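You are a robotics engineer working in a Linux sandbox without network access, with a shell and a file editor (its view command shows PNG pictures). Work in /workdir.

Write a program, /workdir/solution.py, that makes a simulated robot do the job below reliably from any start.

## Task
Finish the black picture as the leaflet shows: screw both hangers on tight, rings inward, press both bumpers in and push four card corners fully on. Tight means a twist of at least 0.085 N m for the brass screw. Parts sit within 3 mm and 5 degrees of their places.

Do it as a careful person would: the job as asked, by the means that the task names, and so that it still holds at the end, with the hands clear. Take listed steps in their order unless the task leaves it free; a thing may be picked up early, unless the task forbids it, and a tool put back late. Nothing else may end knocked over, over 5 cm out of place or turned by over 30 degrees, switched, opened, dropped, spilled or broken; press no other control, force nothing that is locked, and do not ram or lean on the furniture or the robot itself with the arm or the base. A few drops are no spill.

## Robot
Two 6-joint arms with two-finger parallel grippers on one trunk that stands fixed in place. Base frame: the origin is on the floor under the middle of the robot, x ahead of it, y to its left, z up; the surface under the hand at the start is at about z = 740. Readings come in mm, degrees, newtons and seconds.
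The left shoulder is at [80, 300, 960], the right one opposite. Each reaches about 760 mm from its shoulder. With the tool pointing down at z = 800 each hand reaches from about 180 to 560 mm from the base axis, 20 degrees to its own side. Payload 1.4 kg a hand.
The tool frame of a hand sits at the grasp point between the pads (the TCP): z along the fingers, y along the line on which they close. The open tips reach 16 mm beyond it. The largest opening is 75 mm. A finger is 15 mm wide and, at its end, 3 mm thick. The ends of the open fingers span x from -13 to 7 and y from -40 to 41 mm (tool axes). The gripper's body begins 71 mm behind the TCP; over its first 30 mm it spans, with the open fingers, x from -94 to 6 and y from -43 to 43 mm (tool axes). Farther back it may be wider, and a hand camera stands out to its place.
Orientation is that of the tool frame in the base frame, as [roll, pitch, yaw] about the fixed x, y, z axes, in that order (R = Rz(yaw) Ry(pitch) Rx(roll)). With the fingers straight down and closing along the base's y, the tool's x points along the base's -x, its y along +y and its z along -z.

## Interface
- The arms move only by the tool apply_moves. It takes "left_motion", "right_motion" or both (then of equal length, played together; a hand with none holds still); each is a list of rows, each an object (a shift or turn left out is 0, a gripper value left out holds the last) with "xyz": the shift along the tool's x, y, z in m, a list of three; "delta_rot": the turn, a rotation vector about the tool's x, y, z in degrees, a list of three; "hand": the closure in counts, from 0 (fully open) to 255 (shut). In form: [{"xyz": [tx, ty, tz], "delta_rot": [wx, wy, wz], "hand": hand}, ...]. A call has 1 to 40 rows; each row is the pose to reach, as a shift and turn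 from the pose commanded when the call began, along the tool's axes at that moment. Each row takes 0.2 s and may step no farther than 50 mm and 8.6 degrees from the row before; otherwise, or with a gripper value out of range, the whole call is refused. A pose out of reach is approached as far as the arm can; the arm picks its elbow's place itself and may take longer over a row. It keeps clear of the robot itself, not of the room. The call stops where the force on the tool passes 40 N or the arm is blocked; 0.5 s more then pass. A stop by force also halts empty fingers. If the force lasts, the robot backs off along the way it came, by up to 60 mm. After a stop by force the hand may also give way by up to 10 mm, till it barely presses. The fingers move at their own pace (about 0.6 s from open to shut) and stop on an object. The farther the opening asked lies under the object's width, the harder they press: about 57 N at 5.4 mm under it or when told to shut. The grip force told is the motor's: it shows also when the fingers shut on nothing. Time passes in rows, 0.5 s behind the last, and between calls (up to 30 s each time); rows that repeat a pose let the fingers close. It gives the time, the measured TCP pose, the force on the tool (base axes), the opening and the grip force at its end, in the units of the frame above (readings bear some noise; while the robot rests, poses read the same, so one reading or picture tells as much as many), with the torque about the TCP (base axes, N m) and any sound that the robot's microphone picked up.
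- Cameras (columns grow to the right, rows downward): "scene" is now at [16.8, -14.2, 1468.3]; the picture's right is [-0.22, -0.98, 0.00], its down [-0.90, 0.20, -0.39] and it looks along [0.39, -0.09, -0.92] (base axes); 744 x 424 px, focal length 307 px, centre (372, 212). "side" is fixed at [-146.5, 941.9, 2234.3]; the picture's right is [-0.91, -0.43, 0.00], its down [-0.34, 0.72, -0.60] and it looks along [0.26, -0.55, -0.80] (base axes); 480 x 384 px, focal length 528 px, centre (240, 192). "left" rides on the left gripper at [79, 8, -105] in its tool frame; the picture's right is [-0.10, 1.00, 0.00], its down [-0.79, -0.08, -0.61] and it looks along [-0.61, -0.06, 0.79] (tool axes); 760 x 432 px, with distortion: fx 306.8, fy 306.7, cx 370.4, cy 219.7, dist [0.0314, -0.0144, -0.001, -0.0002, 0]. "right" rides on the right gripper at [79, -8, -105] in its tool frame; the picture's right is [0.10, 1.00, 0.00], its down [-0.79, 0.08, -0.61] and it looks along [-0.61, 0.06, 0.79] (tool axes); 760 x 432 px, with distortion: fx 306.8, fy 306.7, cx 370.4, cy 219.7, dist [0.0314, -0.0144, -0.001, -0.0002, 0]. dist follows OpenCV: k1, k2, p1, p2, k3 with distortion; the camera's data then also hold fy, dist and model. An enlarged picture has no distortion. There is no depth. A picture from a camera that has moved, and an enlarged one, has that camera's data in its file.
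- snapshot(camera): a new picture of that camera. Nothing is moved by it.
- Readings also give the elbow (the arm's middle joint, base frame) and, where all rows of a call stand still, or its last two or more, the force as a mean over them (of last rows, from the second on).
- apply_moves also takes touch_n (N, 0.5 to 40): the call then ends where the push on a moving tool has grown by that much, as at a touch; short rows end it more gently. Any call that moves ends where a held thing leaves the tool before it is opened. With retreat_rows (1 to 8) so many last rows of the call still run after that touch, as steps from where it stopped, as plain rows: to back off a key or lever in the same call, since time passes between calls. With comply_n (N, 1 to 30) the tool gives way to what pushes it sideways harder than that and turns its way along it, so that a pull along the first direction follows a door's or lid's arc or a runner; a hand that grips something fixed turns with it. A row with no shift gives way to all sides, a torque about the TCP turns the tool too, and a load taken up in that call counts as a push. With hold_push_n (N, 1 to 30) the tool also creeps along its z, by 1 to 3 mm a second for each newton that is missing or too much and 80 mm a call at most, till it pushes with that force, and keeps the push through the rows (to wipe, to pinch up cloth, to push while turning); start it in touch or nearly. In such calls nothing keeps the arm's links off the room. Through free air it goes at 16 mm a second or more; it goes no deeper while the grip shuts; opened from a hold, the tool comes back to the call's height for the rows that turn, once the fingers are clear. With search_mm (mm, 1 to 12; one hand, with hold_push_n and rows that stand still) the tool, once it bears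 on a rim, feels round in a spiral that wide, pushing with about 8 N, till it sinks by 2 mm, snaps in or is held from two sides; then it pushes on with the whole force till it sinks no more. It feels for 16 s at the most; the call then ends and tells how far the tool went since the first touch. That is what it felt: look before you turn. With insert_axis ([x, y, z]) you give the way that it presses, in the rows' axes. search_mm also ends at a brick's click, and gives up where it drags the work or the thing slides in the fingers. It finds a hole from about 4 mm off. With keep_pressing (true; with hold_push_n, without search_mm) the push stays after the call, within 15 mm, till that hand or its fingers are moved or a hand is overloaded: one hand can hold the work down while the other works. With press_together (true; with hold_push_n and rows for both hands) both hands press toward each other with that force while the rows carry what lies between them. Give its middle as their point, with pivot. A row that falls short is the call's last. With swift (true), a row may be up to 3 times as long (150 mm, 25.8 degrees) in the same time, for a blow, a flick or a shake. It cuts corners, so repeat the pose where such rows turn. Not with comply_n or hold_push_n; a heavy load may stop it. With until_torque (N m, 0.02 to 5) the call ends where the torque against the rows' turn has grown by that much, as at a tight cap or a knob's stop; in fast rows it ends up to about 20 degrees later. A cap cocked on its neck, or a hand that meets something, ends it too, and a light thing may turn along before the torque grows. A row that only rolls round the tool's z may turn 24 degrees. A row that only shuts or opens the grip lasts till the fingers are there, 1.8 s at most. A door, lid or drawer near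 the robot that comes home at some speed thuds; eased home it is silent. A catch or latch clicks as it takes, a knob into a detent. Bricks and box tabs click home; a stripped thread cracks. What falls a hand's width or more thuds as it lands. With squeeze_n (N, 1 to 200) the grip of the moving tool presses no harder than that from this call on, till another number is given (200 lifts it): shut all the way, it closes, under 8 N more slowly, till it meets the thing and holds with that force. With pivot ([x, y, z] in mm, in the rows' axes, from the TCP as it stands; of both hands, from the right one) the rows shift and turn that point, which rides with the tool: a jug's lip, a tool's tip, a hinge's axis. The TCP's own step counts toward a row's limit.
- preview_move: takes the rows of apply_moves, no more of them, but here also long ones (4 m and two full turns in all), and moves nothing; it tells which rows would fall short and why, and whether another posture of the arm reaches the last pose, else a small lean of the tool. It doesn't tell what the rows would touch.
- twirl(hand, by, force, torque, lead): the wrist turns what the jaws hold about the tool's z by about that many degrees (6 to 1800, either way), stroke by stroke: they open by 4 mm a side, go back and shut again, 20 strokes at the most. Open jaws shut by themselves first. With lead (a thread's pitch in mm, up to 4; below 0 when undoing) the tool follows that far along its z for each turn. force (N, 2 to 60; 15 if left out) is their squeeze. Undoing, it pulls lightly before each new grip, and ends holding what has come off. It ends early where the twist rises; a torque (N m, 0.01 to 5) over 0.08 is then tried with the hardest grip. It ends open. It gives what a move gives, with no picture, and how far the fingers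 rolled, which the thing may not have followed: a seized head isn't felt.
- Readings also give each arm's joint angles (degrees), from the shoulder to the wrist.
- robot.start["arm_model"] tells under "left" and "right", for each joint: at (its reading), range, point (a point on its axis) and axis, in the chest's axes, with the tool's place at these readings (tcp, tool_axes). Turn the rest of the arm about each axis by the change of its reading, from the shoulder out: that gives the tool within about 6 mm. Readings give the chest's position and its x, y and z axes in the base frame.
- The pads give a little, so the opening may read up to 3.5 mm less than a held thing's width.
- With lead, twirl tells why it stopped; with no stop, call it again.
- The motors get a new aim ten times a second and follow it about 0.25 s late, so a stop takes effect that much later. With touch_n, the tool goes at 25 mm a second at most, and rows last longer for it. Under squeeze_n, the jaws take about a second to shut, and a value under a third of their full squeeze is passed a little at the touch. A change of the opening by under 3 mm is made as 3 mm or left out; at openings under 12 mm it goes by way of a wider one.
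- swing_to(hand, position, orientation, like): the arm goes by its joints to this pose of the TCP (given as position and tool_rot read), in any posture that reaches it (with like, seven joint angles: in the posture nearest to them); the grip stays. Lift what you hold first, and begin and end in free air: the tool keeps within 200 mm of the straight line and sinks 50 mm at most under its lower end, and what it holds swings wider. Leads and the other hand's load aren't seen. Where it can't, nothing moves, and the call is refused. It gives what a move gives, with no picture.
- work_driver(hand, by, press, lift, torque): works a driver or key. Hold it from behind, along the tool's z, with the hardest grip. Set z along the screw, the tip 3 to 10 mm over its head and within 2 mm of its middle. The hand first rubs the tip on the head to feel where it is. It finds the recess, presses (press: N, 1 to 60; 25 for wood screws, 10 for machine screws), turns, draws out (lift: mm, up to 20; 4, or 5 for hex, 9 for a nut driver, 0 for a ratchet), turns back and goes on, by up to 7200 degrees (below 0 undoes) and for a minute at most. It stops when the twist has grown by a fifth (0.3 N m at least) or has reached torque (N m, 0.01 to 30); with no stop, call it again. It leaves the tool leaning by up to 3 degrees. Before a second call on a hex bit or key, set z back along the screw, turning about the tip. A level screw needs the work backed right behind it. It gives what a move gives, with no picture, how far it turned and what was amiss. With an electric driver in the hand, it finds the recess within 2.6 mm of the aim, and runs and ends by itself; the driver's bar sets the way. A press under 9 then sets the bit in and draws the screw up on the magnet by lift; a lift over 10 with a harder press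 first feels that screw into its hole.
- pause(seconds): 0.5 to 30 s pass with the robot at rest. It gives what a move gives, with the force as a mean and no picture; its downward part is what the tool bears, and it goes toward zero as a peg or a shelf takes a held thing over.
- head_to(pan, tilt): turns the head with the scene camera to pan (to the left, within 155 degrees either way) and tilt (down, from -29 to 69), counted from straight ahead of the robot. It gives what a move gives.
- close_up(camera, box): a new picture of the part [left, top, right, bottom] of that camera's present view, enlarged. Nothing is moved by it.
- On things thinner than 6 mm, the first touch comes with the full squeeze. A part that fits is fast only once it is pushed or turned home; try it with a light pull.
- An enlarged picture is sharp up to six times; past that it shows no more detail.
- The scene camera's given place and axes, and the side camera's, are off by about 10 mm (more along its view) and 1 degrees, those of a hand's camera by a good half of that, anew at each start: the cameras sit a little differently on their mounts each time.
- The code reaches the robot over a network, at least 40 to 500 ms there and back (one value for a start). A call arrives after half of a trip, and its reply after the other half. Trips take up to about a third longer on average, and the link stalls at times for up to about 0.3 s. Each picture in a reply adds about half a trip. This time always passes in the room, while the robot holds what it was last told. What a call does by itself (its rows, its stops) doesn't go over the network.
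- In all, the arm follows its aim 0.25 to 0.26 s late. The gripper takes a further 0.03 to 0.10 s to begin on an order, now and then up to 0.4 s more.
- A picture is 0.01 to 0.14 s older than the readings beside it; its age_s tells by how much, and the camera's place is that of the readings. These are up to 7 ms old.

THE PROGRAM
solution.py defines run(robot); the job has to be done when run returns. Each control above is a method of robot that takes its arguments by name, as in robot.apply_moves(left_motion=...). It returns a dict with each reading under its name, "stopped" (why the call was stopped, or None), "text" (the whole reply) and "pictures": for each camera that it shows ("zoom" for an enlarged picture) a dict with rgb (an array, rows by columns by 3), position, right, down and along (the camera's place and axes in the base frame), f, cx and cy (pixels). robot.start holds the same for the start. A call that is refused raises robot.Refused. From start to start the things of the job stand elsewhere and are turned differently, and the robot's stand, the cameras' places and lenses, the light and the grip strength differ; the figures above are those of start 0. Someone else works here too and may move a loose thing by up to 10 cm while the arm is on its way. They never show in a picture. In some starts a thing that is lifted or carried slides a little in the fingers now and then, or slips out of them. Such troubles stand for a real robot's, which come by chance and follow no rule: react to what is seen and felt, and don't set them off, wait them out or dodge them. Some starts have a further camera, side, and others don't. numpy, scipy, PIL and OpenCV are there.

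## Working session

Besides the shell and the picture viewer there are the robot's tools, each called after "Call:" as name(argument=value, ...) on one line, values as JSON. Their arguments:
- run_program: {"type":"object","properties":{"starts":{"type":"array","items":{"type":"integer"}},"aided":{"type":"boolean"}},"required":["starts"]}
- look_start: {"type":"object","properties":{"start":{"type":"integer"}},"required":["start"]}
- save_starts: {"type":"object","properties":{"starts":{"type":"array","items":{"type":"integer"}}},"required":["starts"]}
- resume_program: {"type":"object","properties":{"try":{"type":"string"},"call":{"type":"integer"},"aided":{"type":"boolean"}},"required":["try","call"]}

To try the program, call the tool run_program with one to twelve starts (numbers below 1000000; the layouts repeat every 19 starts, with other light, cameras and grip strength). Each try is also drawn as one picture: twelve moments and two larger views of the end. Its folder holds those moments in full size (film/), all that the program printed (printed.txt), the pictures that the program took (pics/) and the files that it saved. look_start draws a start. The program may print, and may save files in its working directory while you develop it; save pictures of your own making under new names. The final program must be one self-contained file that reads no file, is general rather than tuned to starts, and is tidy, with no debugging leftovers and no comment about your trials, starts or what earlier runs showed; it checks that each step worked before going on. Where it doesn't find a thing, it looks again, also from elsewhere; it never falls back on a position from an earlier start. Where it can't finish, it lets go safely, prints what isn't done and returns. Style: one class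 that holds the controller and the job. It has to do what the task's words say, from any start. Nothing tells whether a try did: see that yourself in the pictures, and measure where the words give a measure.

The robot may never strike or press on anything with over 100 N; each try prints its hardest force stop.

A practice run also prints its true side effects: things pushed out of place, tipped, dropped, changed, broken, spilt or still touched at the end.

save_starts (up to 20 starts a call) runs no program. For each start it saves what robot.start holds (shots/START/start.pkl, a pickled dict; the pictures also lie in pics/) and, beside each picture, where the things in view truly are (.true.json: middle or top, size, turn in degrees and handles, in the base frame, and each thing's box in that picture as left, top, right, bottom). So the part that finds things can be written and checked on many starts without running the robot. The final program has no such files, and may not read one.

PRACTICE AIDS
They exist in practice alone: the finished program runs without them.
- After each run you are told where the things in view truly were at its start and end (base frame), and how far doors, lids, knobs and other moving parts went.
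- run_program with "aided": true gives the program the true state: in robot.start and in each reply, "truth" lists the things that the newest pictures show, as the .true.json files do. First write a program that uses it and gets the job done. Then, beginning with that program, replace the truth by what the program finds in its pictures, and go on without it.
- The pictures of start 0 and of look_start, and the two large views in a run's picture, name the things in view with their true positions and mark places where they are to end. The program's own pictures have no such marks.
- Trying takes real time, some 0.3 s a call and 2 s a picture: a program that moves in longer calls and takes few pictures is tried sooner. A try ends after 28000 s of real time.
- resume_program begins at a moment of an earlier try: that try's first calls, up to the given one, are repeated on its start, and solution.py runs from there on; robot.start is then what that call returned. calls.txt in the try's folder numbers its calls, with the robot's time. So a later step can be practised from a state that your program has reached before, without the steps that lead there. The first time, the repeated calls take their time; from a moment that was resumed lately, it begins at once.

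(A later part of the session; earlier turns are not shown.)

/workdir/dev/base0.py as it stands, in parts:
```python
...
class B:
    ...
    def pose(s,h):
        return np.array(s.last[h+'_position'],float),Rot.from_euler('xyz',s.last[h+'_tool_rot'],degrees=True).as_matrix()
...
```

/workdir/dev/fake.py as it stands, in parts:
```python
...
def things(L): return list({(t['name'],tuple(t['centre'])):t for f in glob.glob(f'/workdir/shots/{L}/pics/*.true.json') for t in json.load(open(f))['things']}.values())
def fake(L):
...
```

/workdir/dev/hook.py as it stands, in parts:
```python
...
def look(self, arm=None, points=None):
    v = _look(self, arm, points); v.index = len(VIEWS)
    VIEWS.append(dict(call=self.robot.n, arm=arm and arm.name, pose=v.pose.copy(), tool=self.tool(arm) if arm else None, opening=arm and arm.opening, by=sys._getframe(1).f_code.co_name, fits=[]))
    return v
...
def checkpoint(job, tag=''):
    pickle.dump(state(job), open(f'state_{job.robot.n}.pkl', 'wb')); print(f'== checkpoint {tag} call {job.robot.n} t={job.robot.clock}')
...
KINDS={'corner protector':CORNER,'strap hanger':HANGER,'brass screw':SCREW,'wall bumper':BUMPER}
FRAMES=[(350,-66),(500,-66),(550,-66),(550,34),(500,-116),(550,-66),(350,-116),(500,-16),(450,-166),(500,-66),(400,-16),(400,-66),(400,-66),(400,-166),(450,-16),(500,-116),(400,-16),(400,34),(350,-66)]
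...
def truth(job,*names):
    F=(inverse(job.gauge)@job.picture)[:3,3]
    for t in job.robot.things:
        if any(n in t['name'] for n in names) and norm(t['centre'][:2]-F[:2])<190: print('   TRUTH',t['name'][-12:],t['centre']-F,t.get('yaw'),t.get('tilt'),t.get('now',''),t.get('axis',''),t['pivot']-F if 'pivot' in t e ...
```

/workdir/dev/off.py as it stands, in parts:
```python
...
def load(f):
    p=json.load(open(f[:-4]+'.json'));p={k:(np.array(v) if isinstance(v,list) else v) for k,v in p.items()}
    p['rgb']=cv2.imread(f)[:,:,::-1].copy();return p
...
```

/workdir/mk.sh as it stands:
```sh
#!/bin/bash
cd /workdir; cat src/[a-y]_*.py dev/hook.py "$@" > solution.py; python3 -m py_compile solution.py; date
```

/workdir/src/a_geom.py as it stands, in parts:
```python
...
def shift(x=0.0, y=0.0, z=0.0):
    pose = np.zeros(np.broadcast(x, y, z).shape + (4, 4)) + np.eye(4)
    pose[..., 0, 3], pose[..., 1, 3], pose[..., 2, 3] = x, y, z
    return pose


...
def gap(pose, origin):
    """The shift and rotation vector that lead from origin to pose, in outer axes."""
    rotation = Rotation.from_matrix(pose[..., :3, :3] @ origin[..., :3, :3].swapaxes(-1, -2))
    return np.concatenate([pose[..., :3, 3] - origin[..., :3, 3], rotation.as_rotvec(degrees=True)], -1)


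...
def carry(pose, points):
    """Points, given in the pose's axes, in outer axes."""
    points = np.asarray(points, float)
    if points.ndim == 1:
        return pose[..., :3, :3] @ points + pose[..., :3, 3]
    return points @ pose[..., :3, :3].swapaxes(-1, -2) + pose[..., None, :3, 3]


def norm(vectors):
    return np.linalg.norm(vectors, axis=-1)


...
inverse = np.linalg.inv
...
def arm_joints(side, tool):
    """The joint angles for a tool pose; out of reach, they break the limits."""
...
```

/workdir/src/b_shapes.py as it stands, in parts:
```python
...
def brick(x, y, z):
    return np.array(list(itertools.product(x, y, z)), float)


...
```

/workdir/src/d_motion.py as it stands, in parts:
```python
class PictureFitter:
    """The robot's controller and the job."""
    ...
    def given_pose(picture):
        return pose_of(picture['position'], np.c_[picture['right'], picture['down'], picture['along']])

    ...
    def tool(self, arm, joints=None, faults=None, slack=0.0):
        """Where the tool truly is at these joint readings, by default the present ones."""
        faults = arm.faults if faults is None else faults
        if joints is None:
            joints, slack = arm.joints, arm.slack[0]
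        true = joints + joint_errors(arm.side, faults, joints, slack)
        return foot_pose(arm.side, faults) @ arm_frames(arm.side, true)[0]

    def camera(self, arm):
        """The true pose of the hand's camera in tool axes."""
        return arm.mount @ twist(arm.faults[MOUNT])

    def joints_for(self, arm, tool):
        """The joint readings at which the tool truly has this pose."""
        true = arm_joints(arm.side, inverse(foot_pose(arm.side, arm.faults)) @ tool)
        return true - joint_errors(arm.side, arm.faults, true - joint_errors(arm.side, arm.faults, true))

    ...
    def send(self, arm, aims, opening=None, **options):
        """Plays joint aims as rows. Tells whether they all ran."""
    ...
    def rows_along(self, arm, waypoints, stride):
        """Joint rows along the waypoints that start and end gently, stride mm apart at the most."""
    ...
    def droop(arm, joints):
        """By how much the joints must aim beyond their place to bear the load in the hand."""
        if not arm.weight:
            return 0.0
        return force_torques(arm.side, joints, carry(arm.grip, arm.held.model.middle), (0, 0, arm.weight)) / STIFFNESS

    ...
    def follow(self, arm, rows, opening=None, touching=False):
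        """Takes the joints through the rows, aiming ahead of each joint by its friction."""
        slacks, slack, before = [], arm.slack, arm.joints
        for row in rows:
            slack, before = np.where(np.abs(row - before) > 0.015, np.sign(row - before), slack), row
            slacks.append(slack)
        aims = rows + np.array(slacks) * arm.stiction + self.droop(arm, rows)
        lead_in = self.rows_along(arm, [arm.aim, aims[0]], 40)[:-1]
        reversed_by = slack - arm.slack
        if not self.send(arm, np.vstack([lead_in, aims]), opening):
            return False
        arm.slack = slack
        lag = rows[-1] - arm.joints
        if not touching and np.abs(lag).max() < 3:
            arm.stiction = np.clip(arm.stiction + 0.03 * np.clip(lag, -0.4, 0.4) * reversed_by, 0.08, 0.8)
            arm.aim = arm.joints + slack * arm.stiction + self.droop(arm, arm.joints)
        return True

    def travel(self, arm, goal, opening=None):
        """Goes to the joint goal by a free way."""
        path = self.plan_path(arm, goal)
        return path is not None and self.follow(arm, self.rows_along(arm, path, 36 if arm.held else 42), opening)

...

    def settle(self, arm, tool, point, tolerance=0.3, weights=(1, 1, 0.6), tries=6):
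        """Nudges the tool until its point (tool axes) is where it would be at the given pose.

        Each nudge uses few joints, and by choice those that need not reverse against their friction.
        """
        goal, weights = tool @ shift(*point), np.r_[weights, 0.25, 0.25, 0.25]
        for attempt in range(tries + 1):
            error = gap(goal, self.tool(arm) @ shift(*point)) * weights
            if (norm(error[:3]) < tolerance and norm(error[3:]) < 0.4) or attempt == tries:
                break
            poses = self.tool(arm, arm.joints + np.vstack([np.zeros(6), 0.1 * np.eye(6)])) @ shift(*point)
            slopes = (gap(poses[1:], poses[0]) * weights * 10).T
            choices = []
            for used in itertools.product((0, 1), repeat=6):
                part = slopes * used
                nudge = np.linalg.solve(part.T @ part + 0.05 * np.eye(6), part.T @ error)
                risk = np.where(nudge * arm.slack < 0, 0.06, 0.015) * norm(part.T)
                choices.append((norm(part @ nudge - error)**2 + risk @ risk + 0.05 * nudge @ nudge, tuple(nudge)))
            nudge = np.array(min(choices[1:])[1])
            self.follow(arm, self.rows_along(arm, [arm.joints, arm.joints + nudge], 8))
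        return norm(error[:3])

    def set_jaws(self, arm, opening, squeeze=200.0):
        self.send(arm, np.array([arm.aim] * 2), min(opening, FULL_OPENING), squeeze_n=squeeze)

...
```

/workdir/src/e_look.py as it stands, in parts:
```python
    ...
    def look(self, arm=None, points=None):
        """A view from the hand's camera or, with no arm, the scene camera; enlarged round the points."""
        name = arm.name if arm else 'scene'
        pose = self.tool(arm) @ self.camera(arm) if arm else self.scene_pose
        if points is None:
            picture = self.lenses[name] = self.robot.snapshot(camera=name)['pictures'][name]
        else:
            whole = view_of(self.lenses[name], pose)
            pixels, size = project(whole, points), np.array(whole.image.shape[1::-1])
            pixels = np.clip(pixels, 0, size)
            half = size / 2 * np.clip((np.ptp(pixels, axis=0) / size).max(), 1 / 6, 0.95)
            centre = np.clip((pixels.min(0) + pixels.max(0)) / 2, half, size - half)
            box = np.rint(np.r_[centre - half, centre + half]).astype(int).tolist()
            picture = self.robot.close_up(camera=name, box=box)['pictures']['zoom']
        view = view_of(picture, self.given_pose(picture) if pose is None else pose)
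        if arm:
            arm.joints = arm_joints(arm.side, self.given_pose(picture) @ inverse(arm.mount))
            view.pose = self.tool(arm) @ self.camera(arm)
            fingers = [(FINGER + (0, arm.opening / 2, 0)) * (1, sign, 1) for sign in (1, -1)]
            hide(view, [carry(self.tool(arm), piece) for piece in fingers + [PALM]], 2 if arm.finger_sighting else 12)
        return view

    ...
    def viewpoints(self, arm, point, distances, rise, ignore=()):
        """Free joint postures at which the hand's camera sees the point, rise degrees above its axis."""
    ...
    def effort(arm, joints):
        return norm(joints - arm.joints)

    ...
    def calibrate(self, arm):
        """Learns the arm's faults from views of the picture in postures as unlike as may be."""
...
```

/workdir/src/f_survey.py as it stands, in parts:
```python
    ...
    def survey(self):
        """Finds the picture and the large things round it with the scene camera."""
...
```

Call:
run_program(starts=[0,21], aided=true)

```text
start 0: the program ran to its end; ended at 165 s after 144 calls; force stops 0; side effects: none; picture: runs/031_start0/film.png
truly, at the start (base frame, mm): corner protector middle [275.0, 308.0, 754.0], turned 175.0 degrees; corner protector middle [267.0, 208.0, 754.0], turned 175.0 degrees; corner protector middle [382.0, 199.0, 754.0], turned 175.0 degrees; corner protector middle [391.0, 298.0, 754.0], turned 175.0 degrees; strap hanger middle [227.0, -336.0, 762.0], turned 23.0 degrees; strap hanger middle [274.0, -434.0, 762.0], turned 14.0 degrees; brass screw middle [311.0, -306.0, 759.0], turned 37.0 degrees; wall bumper middle [441.0, -325.0, 759.0], turned -62.0 degrees; brass screw middle [408.0, -333.0, 759.0], turned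 83.0 degrees; wall bumper middle [249.0, -518.0, 748.0], turned -101.0 degrees; electric cross screwdriver middle [430.0, -410.0, 910.0], turned -90.0 degrees; way bar (green end pushed in: it drives in; red: o middle [425.0, -410.0, 859.0], slid to 5.0 (shut -5.0, open 5.0); black picture frame middle [350.0, -66.0, 813.0], turned -90.0 degrees; corner board middle [329.0, 253.0, 745.0], turned -95.0 degrees; electric cross screwdriver shaft middle [430.0, -411.0, 806.0], turned to -0.0 degrees (shut 0.0, open 360.0); picture cradle middle [350.0, -66.0, 777.0], turned -90.0 degrees
truly, at the end (base frame, mm): corner protector middle [275.0, 308.0, 754.0], turned 175.0 degrees; corner protector middle [267.0, 208.0, 754.0], turned 175.0 degrees; corner protector middle [382.0, 199.0, 754.0], turned 175.0 degrees; corner protector middle [391.0, 298.0, 754.0], turned 175.0 degrees; strap hanger middle [227.0, -336.0, 762.0], turned 23.0 degrees; strap hanger middle [274.0, -434.0, 762.0], turned 14.0 degrees; wall bumper middle [441.0, -325.0, 759.0], turned -62.0 degrees; black picture frame middle [350.0, -66.0, 813.0], turned -90.0 degrees; picture cradle middle [350.0, -66.0, 777.0], turned -90.0 degrees; hanger leaflet middle [669.0, -67.0, 873.0], turned -100.0 degrees; corner board middle [329.0, 253.0, 745.0], turned -95.0 degrees; electric cross screwdriver middle [430.0, -410.0, 910.0], turned -90.0 degrees; way bar (green end pushed in: it drives in; red: o middle [425.0, -410.0, 859.0], slid to 5.0 (shut -5.0, open 5.0); tool block middle [430.0, -411.0, 786.0], turned -90.0 degrees; hanger board middle [345.0, -381.0, 748.0], turned -90.0 degrees
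truly, parts that move: way bar (green end pushed in: it drives in; red: o slides from -5 (shut) to 5 (open) mm: 5 at the start, 5 to 5 on the way, 5 at the end; electric cross screwdriver shaft turns from 0 (shut) to 360 (open) degrees: -0 at the start, -0 to -0 on the way, -0 at the end

start 21: the program ran to its end; ended at 143 s after 144 calls; force stops 0; side effects: none; picture: runs/031_start21/film.png
truly, at the start (base frame, mm): corner protector middle [499.0, 293.0, 754.0], turned -179.0 degrees; corner protector middle [500.0, 193.0, 754.0], turned -179.0 degrees; corner protector middle [616.0, 194.0, 754.0], turned -179.0 degrees; corner protector middle [615.0, 294.0, 754.0], turned -179.0 degrees; strap hanger middle [380.0, -379.0, 751.0], turned 19.0 degrees; strap hanger middle [447.0, -436.0, 762.0], turned -5.0 degrees; brass screw middle [570.0, -290.0, 759.0], turned -49.0 degrees; wall bumper middle [555.0, -379.0, 759.0], turned 170.0 degrees; brass screw middle [436.0, -372.0, 759.0], turned -175.0 degrees; wall bumper middle [465.0, -298.0, 759.0], turned 70.0 degrees; corner board middle [557.0, 243.0, 745.0], turned -89.0 degrees; electric cross screwdriver middle [615.0, -417.0, 910.0], turned -91.0 degrees; way bar (green end pushed in: it drives in; red: o middle [610.0, -417.0, 859.0], slid to 5.0 (shut -5.0, open 5.0); hanger board middle [531.0, -387.0, 748.0], turned -91.0 degrees
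truly, at the end (base frame, mm): corner protector middle [499.0, 293.0, 754.0], turned -179.0 degrees; corner protector middle [500.0, 193.0, 754.0], turned -179.0 degrees; corner protector middle [616.0, 194.0, 754.0], turned -179.0 degrees; corner protector middle [615.0, 294.0, 754.0], turned -179.0 degrees; strap hanger middle [380.0, -379.0, 751.0], turned 19.0 degrees; strap hanger middle [447.0, -436.0, 762.0], turned -5.0 degrees; brass screw middle [570.0, -290.0, 759.0], turned -49.0 degrees; wall bumper middle [555.0, -379.0, 759.0], turned 170.0 degrees; wall bumper middle [465.0, -298.0, 759.0], turned 70.0 degrees; black picture frame middle [550.0, -66.0, 813.0], turned -90.0 degrees; picture cradle middle [550.0, -66.0, 777.0], turned -90.0 degrees; electric cross screwdriver middle [615.0, -417.0, 910.0], turned -91.0 degrees; corner board middle [557.0, 243.0, 745.0], turned -89.0 degrees; hanger board middle [531.0, -387.0, 748.0], turned -91.0 degrees; way bar (green end pushed in: it drives in; red: o middle [610.0, -417.0, 859.0], slid to 5.0 (shut -5.0, open 5.0); electric cross screwdriver shaft middle [615.0, -418.0, 806.0], turned to -0.0 degrees (shut 0.0, open 360.0)
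truly, parts that move: way bar (green end pushed in: it drives in; red: o slides from -5 (shut) to 5 (open) mm: 5 at the start, 5 to 5 on the way, 5 at the end; electric cross screwdriver shaft turns from 0 (shut) to 360 (open) degrees: -0 at the start, -0 to -0 on the way, -0 at the end
```

```bash
cd /workdir && cat runs/031_start*/out.txt | cut -c1-250
```

```text
A 0.9 1.3 1.1 0.5 0.6 0.3 0.4 1.1 0.9 0.8 0.6
B 2.6 2.3 1.9 0.7 0.8 1.1 1.0 1.0 0.6 0.6 0.6
C 1.9 0.9 0.8 0.8 0.7 0.4 0.7 0.6 0.7 0.1 0.2
D 0.4 0.4 0.2 0.3 1.0 2.1 0.9 0.7 0.6 0.7 0.9
A 2.6 1.4 0.8 0.8 0.9 0.7 0.6 0.9 0.9 1.5 0.1
B 0.7 0.5 0.6 0.5 1.1 1.1 1.0 1.0 0.8 0.3 0.3
C 1.1 0.9 0.4 0.8 0.9 0.5 0.5 1.1 0.7 0.7 0.4
D 0.6 0.7 0.6 0.5 0.7 1.1 0.8 0.4 0.4 0.4 1.0
A 1.8 0.9 2.3 1.7 1.6 1.2 0.4 0.3 1.4 1.4 1.6
B 0.6 0.4 0.0 1.2 0.7 0.5 0.5 0.4 0.4 1.5 1.5
C 0.4 0.4 0.5 0.6 0.2 1.0 0.9 0.3 0.5 1.6 0.7
D 2.0 0.8 0.3 0.2 0.3 0.9 0.1 0.0 0.1 0.5 0.6
A [0.56 0.9  1.34 2.3 ]
B [0.48 0.69 1.07 2.31]
C [0.46 0.67 0.8  1.64]
D [0.3  0.61 0.79 2.05]
wall 162.28960061073303 cpu 1.711505419 views 0
A 2.3 0.3 0.6 0.5 0.5 1.0 1.0 1.5 0.9 0.9 0.5
B 2.2 2.3 1.3 0.7 0.9 0.5 0.1 0.2 1.3 0.8 0.8
C 2.8 1.4 0.6 0.3 0.8 0.6 0.0 0.0 1.0 0.8 0.6
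D 0.8 0.7 0.5 0.4 0.2 0.5 0.7 0.8 0.2 0.9 1.2
A 2.0 1.0 0.8 0.5 1.3 1.0 1.1 0.9 0.7 0.5 0.6
B 1.3 1.0 0.1 0.4 0.5 1.3 0.3 0.2 0.4 0.3 0.2
C 0.5 1.0 0.5 0.3 0.4 0.3 1.2 0.4 1.0 0.6 1.1
D 1.7 0.8 0.7 0.0 0.1 1.6 0.4 0.2 0.6 0.6 0.6
A 2.1 0.5 0.6 1.7 1.0 0.1 0.2 0.4 0.6 0.7 0.7
B 1.2 0.9 0.8 0.7 0.2 0.2 0.2 0.1 0.3 0.3 0.4
C 1.5 0.4 1.3 0.6 0.1 0.1 1.5 0.8 1.4 0.7 0.1
D 0.7 0.7 0.7 0.2 0.1 0.8 0.7 0.7 0.5 1.3 0.8
A [0.53 0.71 0.97 1.69]
B [0.2  0.41 0.83 2.25]
C [0.32 0.64 1.   1.51]
D [0.36 0.61 0.75 1.63]
wall 143.71121621131897 cpu 1.610300259 views 0
```

```bash
cd /workdir && python3 - <<'E'
s=open('src/d_motion.py').read()
a=s.index("    def settle(");b=s.index("    def set_jaws")
s=s[:a]+'''    def settle(self, arm, tool, point, tolerance, weights=(1, 1, 0.4)):
        """Nudges the tool until its point (tool axes) is where it would be at the given pose. Gives the error left."""
        goal, weights = tool @ shift(*point), np.r_[weights, 0.25, 0.25, 0.25]
        for attempt in range(20):
            error = gap(goal, self.tool(arm) @ shift(*point)) * weights
            if max(norm(error[:3]), 1.5 * norm(error[3:])) < tolerance * (1 + attempt / 16) or attempt == 19:
                return norm(error[:3])
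            poses = self.tool(arm, arm.joints + np.vstack([np.zeros(6), 0.1 * np.eye(6)])) @ shift(*point)
            slopes = (gap(poses[1:], poses[0]) * weights * 10).T
            aim = arm.aim + 0.8 * np.linalg.solve(slopes.T @ slopes + 0.08 * np.eye(6), slopes.T @ error)
            if np.abs(aim - arm.joints - self.droop(arm, arm.joints)).max() > 2.5:
                return norm(error[:3])
            self.send(arm, np.array([aim]))

    def nudge(self, arm, step, stride=2.5):
        """Shifts the aim by a small step from where it is."""
        change = self.joints_for(arm, shift(*step) @ self.tool(arm)) - self.joints_for(arm, self.tool(arm))
        return self.send(arm, self.rows_along(arm, [arm.aim, arm.aim + change], stride))

'''+s[b:]
s=s.replace("if not self.send(arm, np.vstack([lead_in, aims]), opening):","if not self.send(arm, np.vstack([lead_in, aims, aims[-1]]), opening):")
open('src/d_motion.py','w').write(s)
s=open('src/e_look.py').read()
s=s.replace("""            arm.joints = arm_joints(arm.side, self.given_pose(picture) @ inverse(arm.mount))
            view.pose = self.tool(arm) @ self.camera(arm)
""","")
open('src/e_look.py','w').write(s)
E
cat > dev/t30.py <<'E'
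exec(open('/workdir/dev/fake.py').read())
for L in range(19):
    F=np.r_[FRAMES[L],0];T=things(L)
    print(L,' '.join(t['name'].split()[1][0]+'(%d,%d,%d)'%tuple(t['centre']-F-(0,0,740))+('t%d'%t['tilt'] if t['tilt']>2 else '') for t in sorted(T,key=lambda t:t['name']) if t['name'] in KINDS and 'corner' not in t['name']),'| c',np.min([t['centre']-F for t in T if 'protector' in t['name']],0)[:2],np.max([t['centre']-F for t in T if 'protector' in t['name']],0)[:2])
E
python3 dev/t30.py
```

```text
0 s(-39,-240,19) s(58,-267,19) h(-123,-270,22) h(-76,-368,22) b(91,-259,19) b(-101,-452,8)t180 | c [-83. 265.] [ 41. 374.]
1 s(55,-237,19) s(-106,-284,19) h(-151,-265,11) h(-68,-351,22) b(-17,-338,19) | c [-85. 260.] [ 34. 364.]
2 s(20,-224,19) s(-114,-306,19) h(-170,-313,11) h(-103,-370,22) b(5,-313,19) b(-85,-232,19) | c [-51. 259.] [ 66. 360.]
3 s(-95,-237,19) s(-137,-335,8)t12 h(-158,-261,11) h(-64,-357,22) b(-144,-296,8) b(-109,-453,8)t180 | c [-69. 271.] [ 51. 375.]
4 s(50,-223,19) s(24,-374,19) h(-61,-277,22) h(-120,-288,22) b(-145,-357,8) b(-90,-435,8) | c [-78. 264.] [ 39. 366.]
5 s(22,-233,19) s(-52,-298,19) h(-165,-287,11) h(-70,-366,22) b(-105,-280,19) b(-97,-411,19) | c [-57. 255.] [ 64. 360.]
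6 s(-3,-432,8) s(18,-259,19) h(-96,-293,22) h(-157,-275,11)t60 b(47,-227,19) | c [-49. 262.] [ 69. 365.]
7 s(86,-235,19) s(-49,-354,19) h(18,-364,22) h(-129,-257,22) b(-131,-350,19) | c [-72. 252.] [ 58. 368.]
8 s(91,-234,19) s(-148,-259,8) h(-43,-340,22) h(-127,-367,22) b(19,-350,19) b(119,-240,19) | c [-77. 252.] [ 47. 361.]
9 s(96,-218,19) h(-56,-293,22) h(-73,-368,22) b(103,-267,19) b(-113,-238,19) | c [-54. 260.] [ 73. 373.]
10 s(120,-250,19) s(-54,-335,19) h(-52,-287,22) h(-151,-339,11) b(-105,-345,19) b(-89,-445,8)t180 | c [-56. 259.] [ 68. 369.]
11 s(40,-430,19) s(-126,-309,19) h(-154,-371,11) h(-60,-326,22) b(-117,-261,19) b(-98,-212,19) | c [-55. 263.] [ 66. 369.]
12 s(-53,-395,19) s(39,-265,19) h(-162,-338,11) h(-91,-379,22) b(-47,-353,19) b(13,-451,8)t180 | c [-67. 248.] [ 58. 360.]
13 s(-108,-251,19) s(49,-267,19) h(-82,-302,22) h(113,-255,22) b(-140,-285,8) b(-65,-200,8) | c [-73. 248.] [ 51. 358.]
14 s(15,-234,19) s(42,-282,19) h(-127,-330,22) h(-73,-340,22) b(30,-330,19) b(-17,-242,19) | c [-91. 253.] [ 30. 359.]
15 s(103,-208,19) s(109,-266,19) h(-154,-292,11) h(-156,-354,11)t60 b(43,-261,19) b(-65,-404,19) | c [-67. 259.] [ 56. 367.]
16 s(-124,-247,19) s(-119,-316,19) h(-64,-316,22) h(-161,-332,11) b(-127,-284,19) b(-60,-181,8)t180 | c [-83. 255.] [ 37. 360.]
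17 s(-70,-395,19) s(-69,-303,19) h(-128,-351,22) h(-121,-289,22) b(-79,-362,19) b(116,-236,19) | c [-70. 258.] [ 47. 359.]
18 s(-57,-196,8) s(21,-286,19) h(-52,-268,22) h(-150,-356,11)t60 | c [-64. 249.] [ 53. 350.]
```

```bash
cd /workdir && cat > dev/e26.py <<'E'
def experiment(robot):
    job=PictureFitter(robot);ok=job.survey();T={}
    def note():
        for t in robot.things: T[t['name'],tuple(t['centre'])]=t
    print(ok,[round(f.score,2) for f in (job.leaflet,job.driver,job.block)]);note()
    for x,y in ((-120,-260),(-120,-400),(0,-260),(0,-400),(100,-260),(100,-400)):
        job.look(None,carry(job.picture,brick((x-75,x+75),(y-90,y+90),(-75,))));note()
    job.look(None,carry(job.boards[1],brick((-130,130),(-120,120),(0,40))));note()
    checkpoint(job)
    if job.picture[0,3]<425:
        arm=job.arms[0];job.calibrate(arm)
        for x,y in ((-130,-330),(80,-400)):
            p=carry(job.picture,(x,y,-70));J,C=job.viewpoints(arm,p,(230.,280.),18,('driver','block'))
            if len(J) and job.travel(arm,J[(-C[:,2,2]*300-job.effort(arm,J)).argmax()],75):
                job.look(arm);note();job.look(arm,p+brick((-80,80),(-80,80),(0,)));note()
    pickle.dump(list(T.values()),open('truth.pkl','wb'));checkpoint(job)
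E
./mk.sh dev/x.py dev/e26.py
```

```text
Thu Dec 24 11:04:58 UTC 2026
```

Call:
run_program(starts=[20,22,25,26,28,34,35,37], aided=true)

```text
start 20: the program ran to its end; ended at 7 s after 13 calls; force stops 0; side effects: none; picture: runs/032_start20/film.png
truly, at the start (base frame, mm): corner protector middle [418.0, 298.0, 754.0], turned 178.0 degrees; corner protector middle [415.0, 198.0, 754.0], turned 178.0 degrees; corner protector middle [531.0, 194.0, 754.0], turned 178.0 degrees; corner protector middle [534.0, 294.0, 754.0], turned 178.0 degrees; strap hanger middle [349.0, -331.0, 751.0], turned -7.0 degrees; strap hanger middle [432.0, -417.0, 762.0], turned -158.0 degrees; brass screw middle [555.0, -303.0, 759.0], turned 163.0 degrees; wall bumper middle [483.0, -404.0, 759.0], turned 84.0 degrees; brass screw middle [394.0, -350.0, 759.0], turned -105.0 degrees; corner board middle [475.0, 246.0, 745.0], turned -92.0 degrees; electric cross screwdriver middle [572.0, -413.0, 910.0], turned -96.0 degrees; way bar (green end pushed in: it drives in; red: o middle [567.0, -413.0, 859.0], slid to 5.0 (shut -5.0, open 5.0); hanger board middle [491.0, -375.0, 748.0], turned -96.0 degrees; electric cross screwdriver shaft middle [572.0, -414.0, 806.0], turned to -0.0 degrees (shut 0.0, open 360.0); tool block middle [572.0, -414.0, 786.0], turned -96.0 degrees
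truly, at the end (base frame, mm): corner protector middle [418.0, 298.0, 754.0], turned 178.0 degrees; corner protector middle [415.0, 198.0, 754.0], turned 178.0 degrees; corner protector middle [531.0, 194.0, 754.0], turned 178.0 degrees; corner protector middle [534.0, 294.0, 754.0], turned 178.0 degrees; strap hanger middle [349.0, -331.0, 751.0], turned -7.0 degrees; strap hanger middle [432.0, -417.0, 762.0], turned -158.0 degrees; brass screw middle [555.0, -303.0, 759.0], turned 163.0 degrees; wall bumper middle [483.0, -404.0, 759.0], turned 84.0 degrees; brass screw middle [394.0, -350.0, 759.0], turned -105.0 degrees; wall bumper middle [590.0, -248.0, 748.0], turned -48.0 degrees; electric cross screwdriver middle [572.0, -413.0, 910.0], turned -96.0 degrees; hanger board middle [491.0, -375.0, 748.0], turned -96.0 degrees
truly, parts that move: way bar (green end pushed in: it drives in; red: o slides from -5 (shut) to 5 (open) mm: 5 at the start, 5 to 5 on the way, 5 at the end; electric cross screwdriver shaft turns from 0 (shut) to 360 (open) degrees: -0 at the start, -0 to -0 on the way, -0 at the end

start 22: the program ran to its end; ended at 10 s after 13 calls; force stops 0; side effects: none; picture: runs/032_start22/film.png
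truly, at the start (base frame, mm): corner protector middle [481.0, 405.0, 754.0], turned -178.0 degrees; corner protector middle [485.0, 305.0, 754.0], turned -178.0 degrees; corner protector middle [601.0, 309.0, 754.0], turned -178.0 degrees; corner protector middle [597.0, 409.0, 754.0], turned -178.0 degrees; strap hanger middle [392.0, -227.0, 751.0], turned 1.0 degrees; strap hanger middle [486.0, -323.0, 762.0], turned 127.0 degrees; brass screw middle [455.0, -203.0, 759.0], turned 160.0 degrees; wall bumper middle [406.0, -262.0, 748.0], turned 10.0 degrees; brass screw middle [413.0, -301.0, 748.0], turned 65.0 degrees; wall bumper middle [441.0, -419.0, 748.0], turned -169.0 degrees; corner board middle [541.0, 357.0, 745.0], turned -88.0 degrees; electric cross screwdriver middle [630.0, -310.0, 910.0], turned -90.0 degrees; hanger board middle [545.0, -281.0, 748.0], turned -90.0 degrees
truly, at the end (base frame, mm): corner protector middle [481.0, 405.0, 754.0], turned -178.0 degrees; corner protector middle [485.0, 305.0, 754.0], turned -178.0 degrees; corner protector middle [601.0, 309.0, 754.0], turned -178.0 degrees; corner protector middle [597.0, 409.0, 754.0], turned -178.0 degrees; strap hanger middle [392.0, -227.0, 751.0], turned 1.0 degrees; strap hanger middle [486.0, -323.0, 762.0], turned 127.0 degrees; brass screw middle [455.0, -203.0, 759.0], turned 160.0 degrees; wall bumper middle [406.0, -262.0, 748.0], turned 10.0 degrees; brass screw middle [413.0, -301.0, 748.0], turned 65.0 degrees; wall bumper middle [441.0, -419.0, 748.0], turned -169.0 degrees

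start 25: the program ran to its end; ended at 34 s after 32 calls; force stops 0; side effects: none; picture: runs/032_start25/film.png
truly, at the start (base frame, mm): corner protector middle [300.0, 246.0, 754.0], turned -179.0 degrees; corner protector middle [303.0, 146.0, 754.0], turned -179.0 degrees; corner protector middle [419.0, 149.0, 754.0], turned -179.0 degrees; corner protector middle [416.0, 249.0, 754.0], turned -179.0 degrees; strap hanger middle [254.0, -409.0, 762.0], turned 90.0 degrees; strap hanger middle [193.0, -391.0, 751.0], turned -180.0 degrees; brass screw middle [347.0, -548.0, 748.0], turned 61.0 degrees; brass screw middle [368.0, -375.0, 759.0], turned 164.0 degrees; wall bumper middle [397.0, -343.0, 759.0], turned -171.0 degrees; electric cross screwdriver middle [430.0, -460.0, 910.0], turned -90.0 degrees; way bar (green end pushed in: it drives in; red: o middle [425.0, -460.0, 859.0], slid to 5.0 (shut -5.0, open 5.0); black picture frame middle [350.0, -116.0, 813.0], turned -90.0 degrees; electric cross screwdriver shaft middle [430.0, -461.0, 806.0], turned to -0.0 degrees (shut 0.0, open 360.0); corner board middle [360.0, 197.0, 745.0], turned -89.0 degrees; hanger board middle [345.0, -431.0, 748.0], turned -90.0 degrees; tool block middle [430.0, -461.0, 786.0], turned -90.0 degrees
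truly, at the end (base frame, mm): corner protector middle [300.0, 246.0, 754.0], turned -179.0 degrees; corner protector middle [303.0, 146.0, 754.0], turned -179.0 degrees; corner protector middle [419.0, 149.0, 754.0], turned -179.0 degrees; corner protector middle [416.0, 249.0, 754.0], turned -179.0 degrees; strap hanger middle [254.0, -409.0, 762.0], turned 90.0 degrees; strap hanger middle [193.0, -391.0, 751.0], turned -180.0 degrees; brass screw middle [347.0, -548.0, 748.0], turned 61.0 degrees; wall bumper middle [202.0, -462.0, 748.0], turned -49.0 degrees; electric cross screwdriver middle [430.0, -460.0, 910.0], turned -90.0 degrees; way bar (green end pushed in: it drives in; red: o middle [425.0, -460.0, 859.0], slid to 5.0 (shut -5.0, open 5.0); tool block middle [430.0, -461.0, 786.0], turned -90.0 degrees; hanger board middle [345.0, -431.0, 748.0], turned -90.0 degrees; corner board middle [360.0, 197.0, 745.0], turned -89.0 degrees; black picture frame middle [350.0, -116.0, 813.0], turned -90.0 degrees; picture cradle middle [350.0, -116.0, 777.0], turned -90.0 degrees
truly, parts that move: way bar (green end pushed in: it drives in; red: o slides from -5 (shut) to 5 (open) mm: 5 at the start, 5 to 5 on the way, 5 at the end; electric cross screwdriver shaft turns from 0 (shut) to 360 (open) degrees: -0 at the start, -0 to -0 on the way, -0 at the end

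start 26: the program ran to its end; ended at 10 s after 13 calls; force stops 0; side effects: none; picture: runs/032_start26/film.png
truly, at the start (base frame, mm): corner protector middle [444.0, 352.0, 754.0], turned 171.0 degrees; corner protector middle [429.0, 253.0, 754.0], turned 171.0 degrees; corner protector middle [543.0, 235.0, 754.0], turned 171.0 degrees; corner protector middle [559.0, 334.0, 754.0], turned 171.0 degrees; strap hanger middle [518.0, -381.0, 762.0], turned -85.0 degrees; strap hanger middle [371.0, -273.0, 762.0], turned 164.0 degrees; brass screw middle [586.0, -251.0, 759.0], turned -40.0 degrees; wall bumper middle [369.0, -366.0, 759.0], turned 49.0 degrees; brass screw middle [451.0, -370.0, 759.0], turned -9.0 degrees; wall bumper middle [517.0, -266.0, 759.0], turned -170.0 degrees; electric cross screwdriver middle [580.0, -360.0, 910.0], turned -90.0 degrees; corner board middle [494.0, 294.0, 745.0], turned -99.0 degrees; hanger board middle [495.0, -331.0, 748.0], turned -90.0 degrees; black picture frame middle [500.0, -16.0, 813.0], turned -90.0 degrees; tool block middle [580.0, -361.0, 786.0], turned -90.0 degrees; picture cradle middle [500.0, -16.0, 777.0], turned -90.0 degrees
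truly, at the end (base frame, mm): corner protector middle [444.0, 352.0, 754.0], turned 171.0 degrees; corner protector middle [429.0, 253.0, 754.0], turned 171.0 degrees; corner protector middle [543.0, 235.0, 754.0], turned 171.0 degrees; corner protector middle [559.0, 334.0, 754.0], turned 171.0 degrees; strap hanger middle [518.0, -381.0, 762.0], turned -85.0 degrees; strap hanger middle [371.0, -273.0, 762.0], turned 164.0 degrees; brass screw middle [586.0, -251.0, 759.0], turned -40.0 degrees; wall bumper middle [369.0, -366.0, 759.0], turned 49.0 degrees; brass screw middle [451.0, -370.0, 759.0], turned -9.0 degrees; wall bumper middle [517.0, -266.0, 759.0], turned -170.0 degrees

start 28: the program ran to its end; ended at 10 s after 13 calls; force stops 0; side effects: none; picture: runs/032_start28/film.png
truly, at the start (base frame, mm): corner protector middle [458.0, 307.0, 754.0], turned 173.0 degrees; corner protector middle [446.0, 208.0, 754.0], turned 173.0 degrees; corner protector middle [561.0, 194.0, 754.0], turned 173.0 degrees; corner protector middle [573.0, 293.0, 754.0], turned 173.0 degrees; strap hanger middle [444.0, -359.0, 762.0], turned -37.0 degrees; strap hanger middle [427.0, -434.0, 762.0], turned -56.0 degrees; wall bumper middle [603.0, -333.0, 759.0], turned 106.0 degrees; wall bumper middle [387.0, -304.0, 759.0], turned -77.0 degrees; electric cross screwdriver middle [573.0, -418.0, 910.0], turned -91.0 degrees; way bar (green end pushed in: it drives in; red: o middle [568.0, -418.0, 859.0], slid to 5.0 (shut -5.0, open 5.0); hanger board middle [489.0, -388.0, 748.0], turned -91.0 degrees; corner board middle [510.0, 251.0, 745.0], turned -97.0 degrees; electric cross screwdriver shaft middle [573.0, -419.0,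 806.0], turned to -0.0 degrees (shut 0.0, open 360.0); tool block middle [573.0, -419.0, 786.0], turned -91.0 degrees
truly, at the end (base frame, mm): corner protector middle [458.0, 307.0, 754.0], turned 173.0 degrees; corner protector middle [446.0, 208.0, 754.0], turned 173.0 degrees; corner protector middle [561.0, 194.0, 754.0], turned 173.0 degrees; corner protector middle [573.0, 293.0, 754.0], turned 173.0 degrees; strap hanger middle [444.0, -359.0, 762.0], turned -37.0 degrees; strap hanger middle [427.0, -434.0, 762.0], turned -56.0 degrees; brass screw middle [596.0, -284.0, 759.0], turned 158.0 degrees; brass screw middle [389.0, -341.0, 759.0], turned 162.0 degrees; wall bumper middle [387.0, -304.0, 759.0], turned -77.0 degrees; hanger board middle [489.0, -388.0, 748.0], turned -91.0 degrees; electric cross screwdriver middle [573.0, -418.0, 910.0], turned -91.0 degrees
truly, parts that move: way bar (green end pushed in: it drives in; red: o slides from -5 (shut) to 5 (open) mm: 5 at the start, 5 to 5 on the way, 5 at the end; electric cross screwdriver shaft turns from 0 (shut) to 360 (open) degrees: -0 at the start, -0 to -0 on the way, -0 at the end

start 34: the program ran to its end; ended at 8 s after 13 calls; force stops 0; side effects: none; picture: runs/032_start34/film.png
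truly, at the start (base frame, mm): corner protector middle [433.0, 243.0, 754.0], turned -176.0 degrees; corner protector middle [440.0, 143.0, 754.0], turned -176.0 degrees; corner protector middle [556.0, 151.0, 754.0], turned -176.0 degrees; corner protector middle [549.0, 251.0, 754.0], turned -176.0 degrees; strap hanger middle [345.0, -409.0, 751.0], turned -126.0 degrees; strap hanger middle [344.0, -470.0, 751.0], turned 161.0 degrees; brass screw middle [603.0, -324.0, 759.0], turned 179.0 degrees; wall bumper middle [543.0, -377.0, 759.0], turned -121.0 degrees; brass screw middle [609.0, -382.0, 759.0], turned 0.0 degrees; wall bumper middle [435.0, -520.0, 759.0], turned 11.0 degrees; black picture frame middle [500.0, -116.0, 813.0], turned -90.0 degrees; corner board middle [494.0, 197.0, 745.0], turned -86.0 degrees; electric cross screwdriver middle [580.0, -460.0, 910.0], turned -90.0 degrees; picture cradle middle [500.0, -116.0, 777.0], turned -90.0 degrees; hanger board middle [495.0, -431.0, 748.0], turned -90.0 degrees; tool block middle [580.0, -461.0, 786.0], turned -90.0 degrees
truly, at the end (base frame, mm): corner protector middle [433.0, 243.0, 754.0], turned -176.0 degrees; corner protector middle [440.0, 143.0, 754.0], turned -176.0 degrees; corner protector middle [556.0, 151.0, 754.0], turned -176.0 degrees; corner protector middle [549.0, 251.0, 754.0], turned -176.0 degrees; strap hanger middle [345.0, -409.0, 751.0], turned -126.0 degrees; strap hanger middle [344.0, -470.0, 751.0], turned 161.0 degrees; brass screw middle [603.0, -324.0, 759.0], turned 179.0 degrees; wall bumper middle [543.0, -377.0, 759.0], turned -121.0 degrees; brass screw middle [609.0, -382.0, 759.0], turned 0.0 degrees; wall bumper middle [435.0, -520.0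, 759.0], turned 11.0 degrees; hanger board middle [495.0, -431.0, 748.0], turned -90.0 degrees

start 35: the program ran to its end; ended at 49 s after 32 calls; force stops 0; side effects: none; picture: runs/032_start35/film.png
truly, at the start (base frame, mm): corner protector middle [317.0, 339.0, 754.0], turned -178.0 degrees; corner protector middle [321.0, 239.0, 754.0], turned -178.0 degrees; corner protector middle [437.0, 244.0, 754.0], turned -178.0 degrees; corner protector middle [433.0, 344.0, 754.0], turned -178.0 degrees; strap hanger middle [336.0, -332.0, 762.0], turned -147.0 degrees; strap hanger middle [239.0, -348.0, 751.0], turned -80.0 degrees; brass screw middle [276.0, -263.0, 759.0], turned -114.0 degrees; wall bumper middle [273.0, -300.0, 759.0], turned 82.0 degrees; brass screw middle [281.0, -332.0, 759.0], turned 164.0 degrees; wall bumper middle [340.0, -197.0, 748.0], turned -4.0 degrees; black picture frame middle [400.0, -16.0, 813.0], turned -90.0 degrees; electric cross screwdriver middle [480.0, -360.0, 910.0], turned -90.0 degrees; picture cradle middle [400.0, -16.0, 777.0], turned -90.0 degrees; way bar (green end pushed in: it drives in; red: o middle [475.0, -360.0, 859.0], slid to 5.0 (shut -5.0, open 5.0); hanger board middle [395.0, -331.0, 748.0], turned -90.0 degrees; electric cross screwdriver shaft middle [480.0, -360.0, 806.0], turned to -0.0 degrees (shut 0.0, open 360.0)
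truly, at the end (base frame, mm): corner protector middle [317.0, 339.0, 754.0], turned -178.0 degrees; corner protector middle [321.0, 239.0, 754.0], turned -178.0 degrees; corner protector middle [437.0, 244.0, 754.0], turned -178.0 degrees; corner protector middle [433.0, 344.0, 754.0], turned -178.0 degrees; strap hanger middle [336.0, -332.0, 762.0], turned -147.0 degrees; strap hanger middle [239.0, -348.0, 751.0], turned -80.0 degrees; brass screw middle [276.0, -263.0, 759.0], turned -114.0 degrees; wall bumper middle [273.0, -300.0, 759.0], turned 82.0 degrees; brass screw middle [281.0, -332.0, 759.0], turned 164.0 degrees; wall bumper middle [340.0, -197.0, 748.0], turned -4.0 degrees; electric cross screwdriver middle [480.0, -360.0, 910.0], turned -90.0 degrees; way bar (green end pushed in: it drives in; red: o middle [475.0, -360.0, 859.0], slid to 5.0 (shut -5.0, open 5.0); electric cross screwdriver shaft middle [480.0, -360.0, 806.0], turned to -0.0 degrees (shut 0.0, open 360.0); tool block middle [480.0, -361.0, 786.0], turned -90.0 degrees; hanger board middle [395.0, -331.0, 748.0], turned -90.0 degrees; corner board middle [377.0, 291.0, 745.0], turned -88.0 degrees
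truly, parts that move: way bar (green end pushed in: it drives in; red: o slides from -5 (shut) to 5 (open) mm: 5 at the start, 5 to 5 on the way, 5 at the end; electric cross screwdriver shaft turns from 0 (shut) to 360 (open) degrees: -0 at the start, -0 to -0 on the way, -0 at the end

start 37: the program ran to its end; ended at 37 s after 32 calls; force stops 0; side effects: none; picture: runs/032_start37/film.png
truly, at the start (base frame, mm): corner protector middle [287.0, 284.0, 754.0], turned 180.0 degrees; corner protector middle [286.0, 184.0, 754.0], turned 180.0 degrees; corner protector middle [402.0, 183.0, 754.0], turned 180.0 degrees; corner protector middle [403.0, 283.0, 754.0], turned 180.0 degrees; strap hanger middle [298.0, -334.0, 762.0], turned 71.0 degrees; strap hanger middle [200.0, -422.0, 751.0], turned 135.0 degrees; brass screw middle [293.0, -262.0, 748.0], turned -116.0 degrees; brass screw middle [371.0, -352.0, 759.0], turned 44.0 degrees; electric cross screwdriver middle [430.0, -410.0, 910.0], turned -90.0 degrees; way bar (green end pushed in: it drives in; red: o middle [425.0, -410.0, 859.0], slid to 5.0 (shut -5.0, open 5.0); corner board middle [344.0, 233.0, 745.0], turned -90.0 degrees; electric cross screwdriver shaft middle [430.0, -411.0, 806.0], turned to -0.0 degrees (shut 0.0, open 360.0); black picture frame middle [350.0, -66.0, 813.0], turned -90.0 degrees; hanger board middle [345.0, -381.0, 748.0], turned -90.0 degrees; tool block middle [430.0, -411.0, 786.0], turned -90.0 degrees; picture cradle middle [350.0, -66.0, 777.0], turned -90.0 degrees
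truly, at the end (base frame, mm): corner protector middle [287.0, 284.0, 754.0], turned 180.0 degrees; corner protector middle [286.0, 184.0, 754.0], turned 180.0 degrees; corner protector middle [402.0, 183.0, 754.0], turned 180.0 degrees; corner protector middle [403.0, 283.0, 754.0], turned 180.0 degrees; strap hanger middle [298.0, -334.0, 762.0], turned 71.0 degrees; strap hanger middle [200.0, -422.0, 751.0], turned 135.0 degrees; electric cross screwdriver middle [430.0, -410.0, 910.0], turned -90.0 degrees; way bar (green end pushed in: it drives in; red: o middle [425.0, -410.0, 859.0], slid to 5.0 (shut -5.0, open 5.0); tool block middle [430.0, -411.0, 786.0], turned -90.0 degrees; hanger board middle [345.0, -381.0, 748.0], turned -90.0 degrees; corner board middle [344.0, 233.0, 745.0], turned -90.0 degrees; black picture frame middle [350.0, -66.0, 813.0], turned -90.0 degrees; picture cradle middle [350.0, -66.0, 777.0], turned -90.0 degrees
truly, parts that move: way bar (green end pushed in: it drives in; red: o slides from -5 (shut) to 5 (open) mm: 5 at the start, 5 to 5 on the way, 5 at the end; electric cross screwdriver shaft turns from 0 (shut) to 360 (open) degrees: -0 at the start, -0 to -0 on the way, -0 at the end
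```

```bash
cd /workdir && cat runs/032_start*/out.txt | grep -v checkpoint | cut -c1-200
```

```text
True [np.float64(0.82), np.float64(0.91), np.float64(0.78)]
wall 13.945458173751831 cpu 1.367283187 views 10
True [np.float64(0.89), np.float64(0.88), np.float64(0.76)]
wall 13.787686824798584 cpu 1.237583198 views 10
True [np.float64(0.91), np.float64(0.9), np.float64(0.65)]
wall 50.55664086341858 cpu 3.852588672 views 21
True [np.float64(0.9), np.float64(0.9), np.float64(0.73)]
wall 14.639195680618286 cpu 1.322312478 views 10
True [np.float64(0.9), np.float64(0.88), np.float64(0.8)]
wall 13.816494703292847 cpu 1.253804093 views 10
True [np.float64(0.91), np.float64(0.91), np.float64(0.77)]
wall 12.201157808303833 cpu 1.312518464 views 10
True [np.float64(0.86), np.float64(0.89), np.float64(0.72)]
wall 58.22355246543884 cpu 3.535698686 views 21
True [np.float64(0.91), np.float64(0.88), np.float64(0.74)]
wall 48.33717966079712 cpu 3.617023068 views 21
```

```bash
cd /workdir && python3 show.py '032_start37' 2 0.9 0 3 4 7 8 17 18 20 raw; python3 -c "
import pickle
for t in pickle.load(open('runs/032_start37/truth.pkl','rb')):
    if 'bumper' in t['name']: print(t)"
```

```text
{'name': 'wall bumper', 'centre': [216.0, -364.0, 759.0], 'size': [15.0, 15.0, 16.0], 'yaw': -85.0, 'tilt': 0, 'foot_top_z': [751.0, 767.0]}
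{'name': 'wall bumper', 'centre': [204.0, -306.0, 747.0], 'size': [15.0, 15.0, 16.0], 'yaw': -90.0, 'tilt': 90, 'foot_top_z': [739.0, 756.0]}
```

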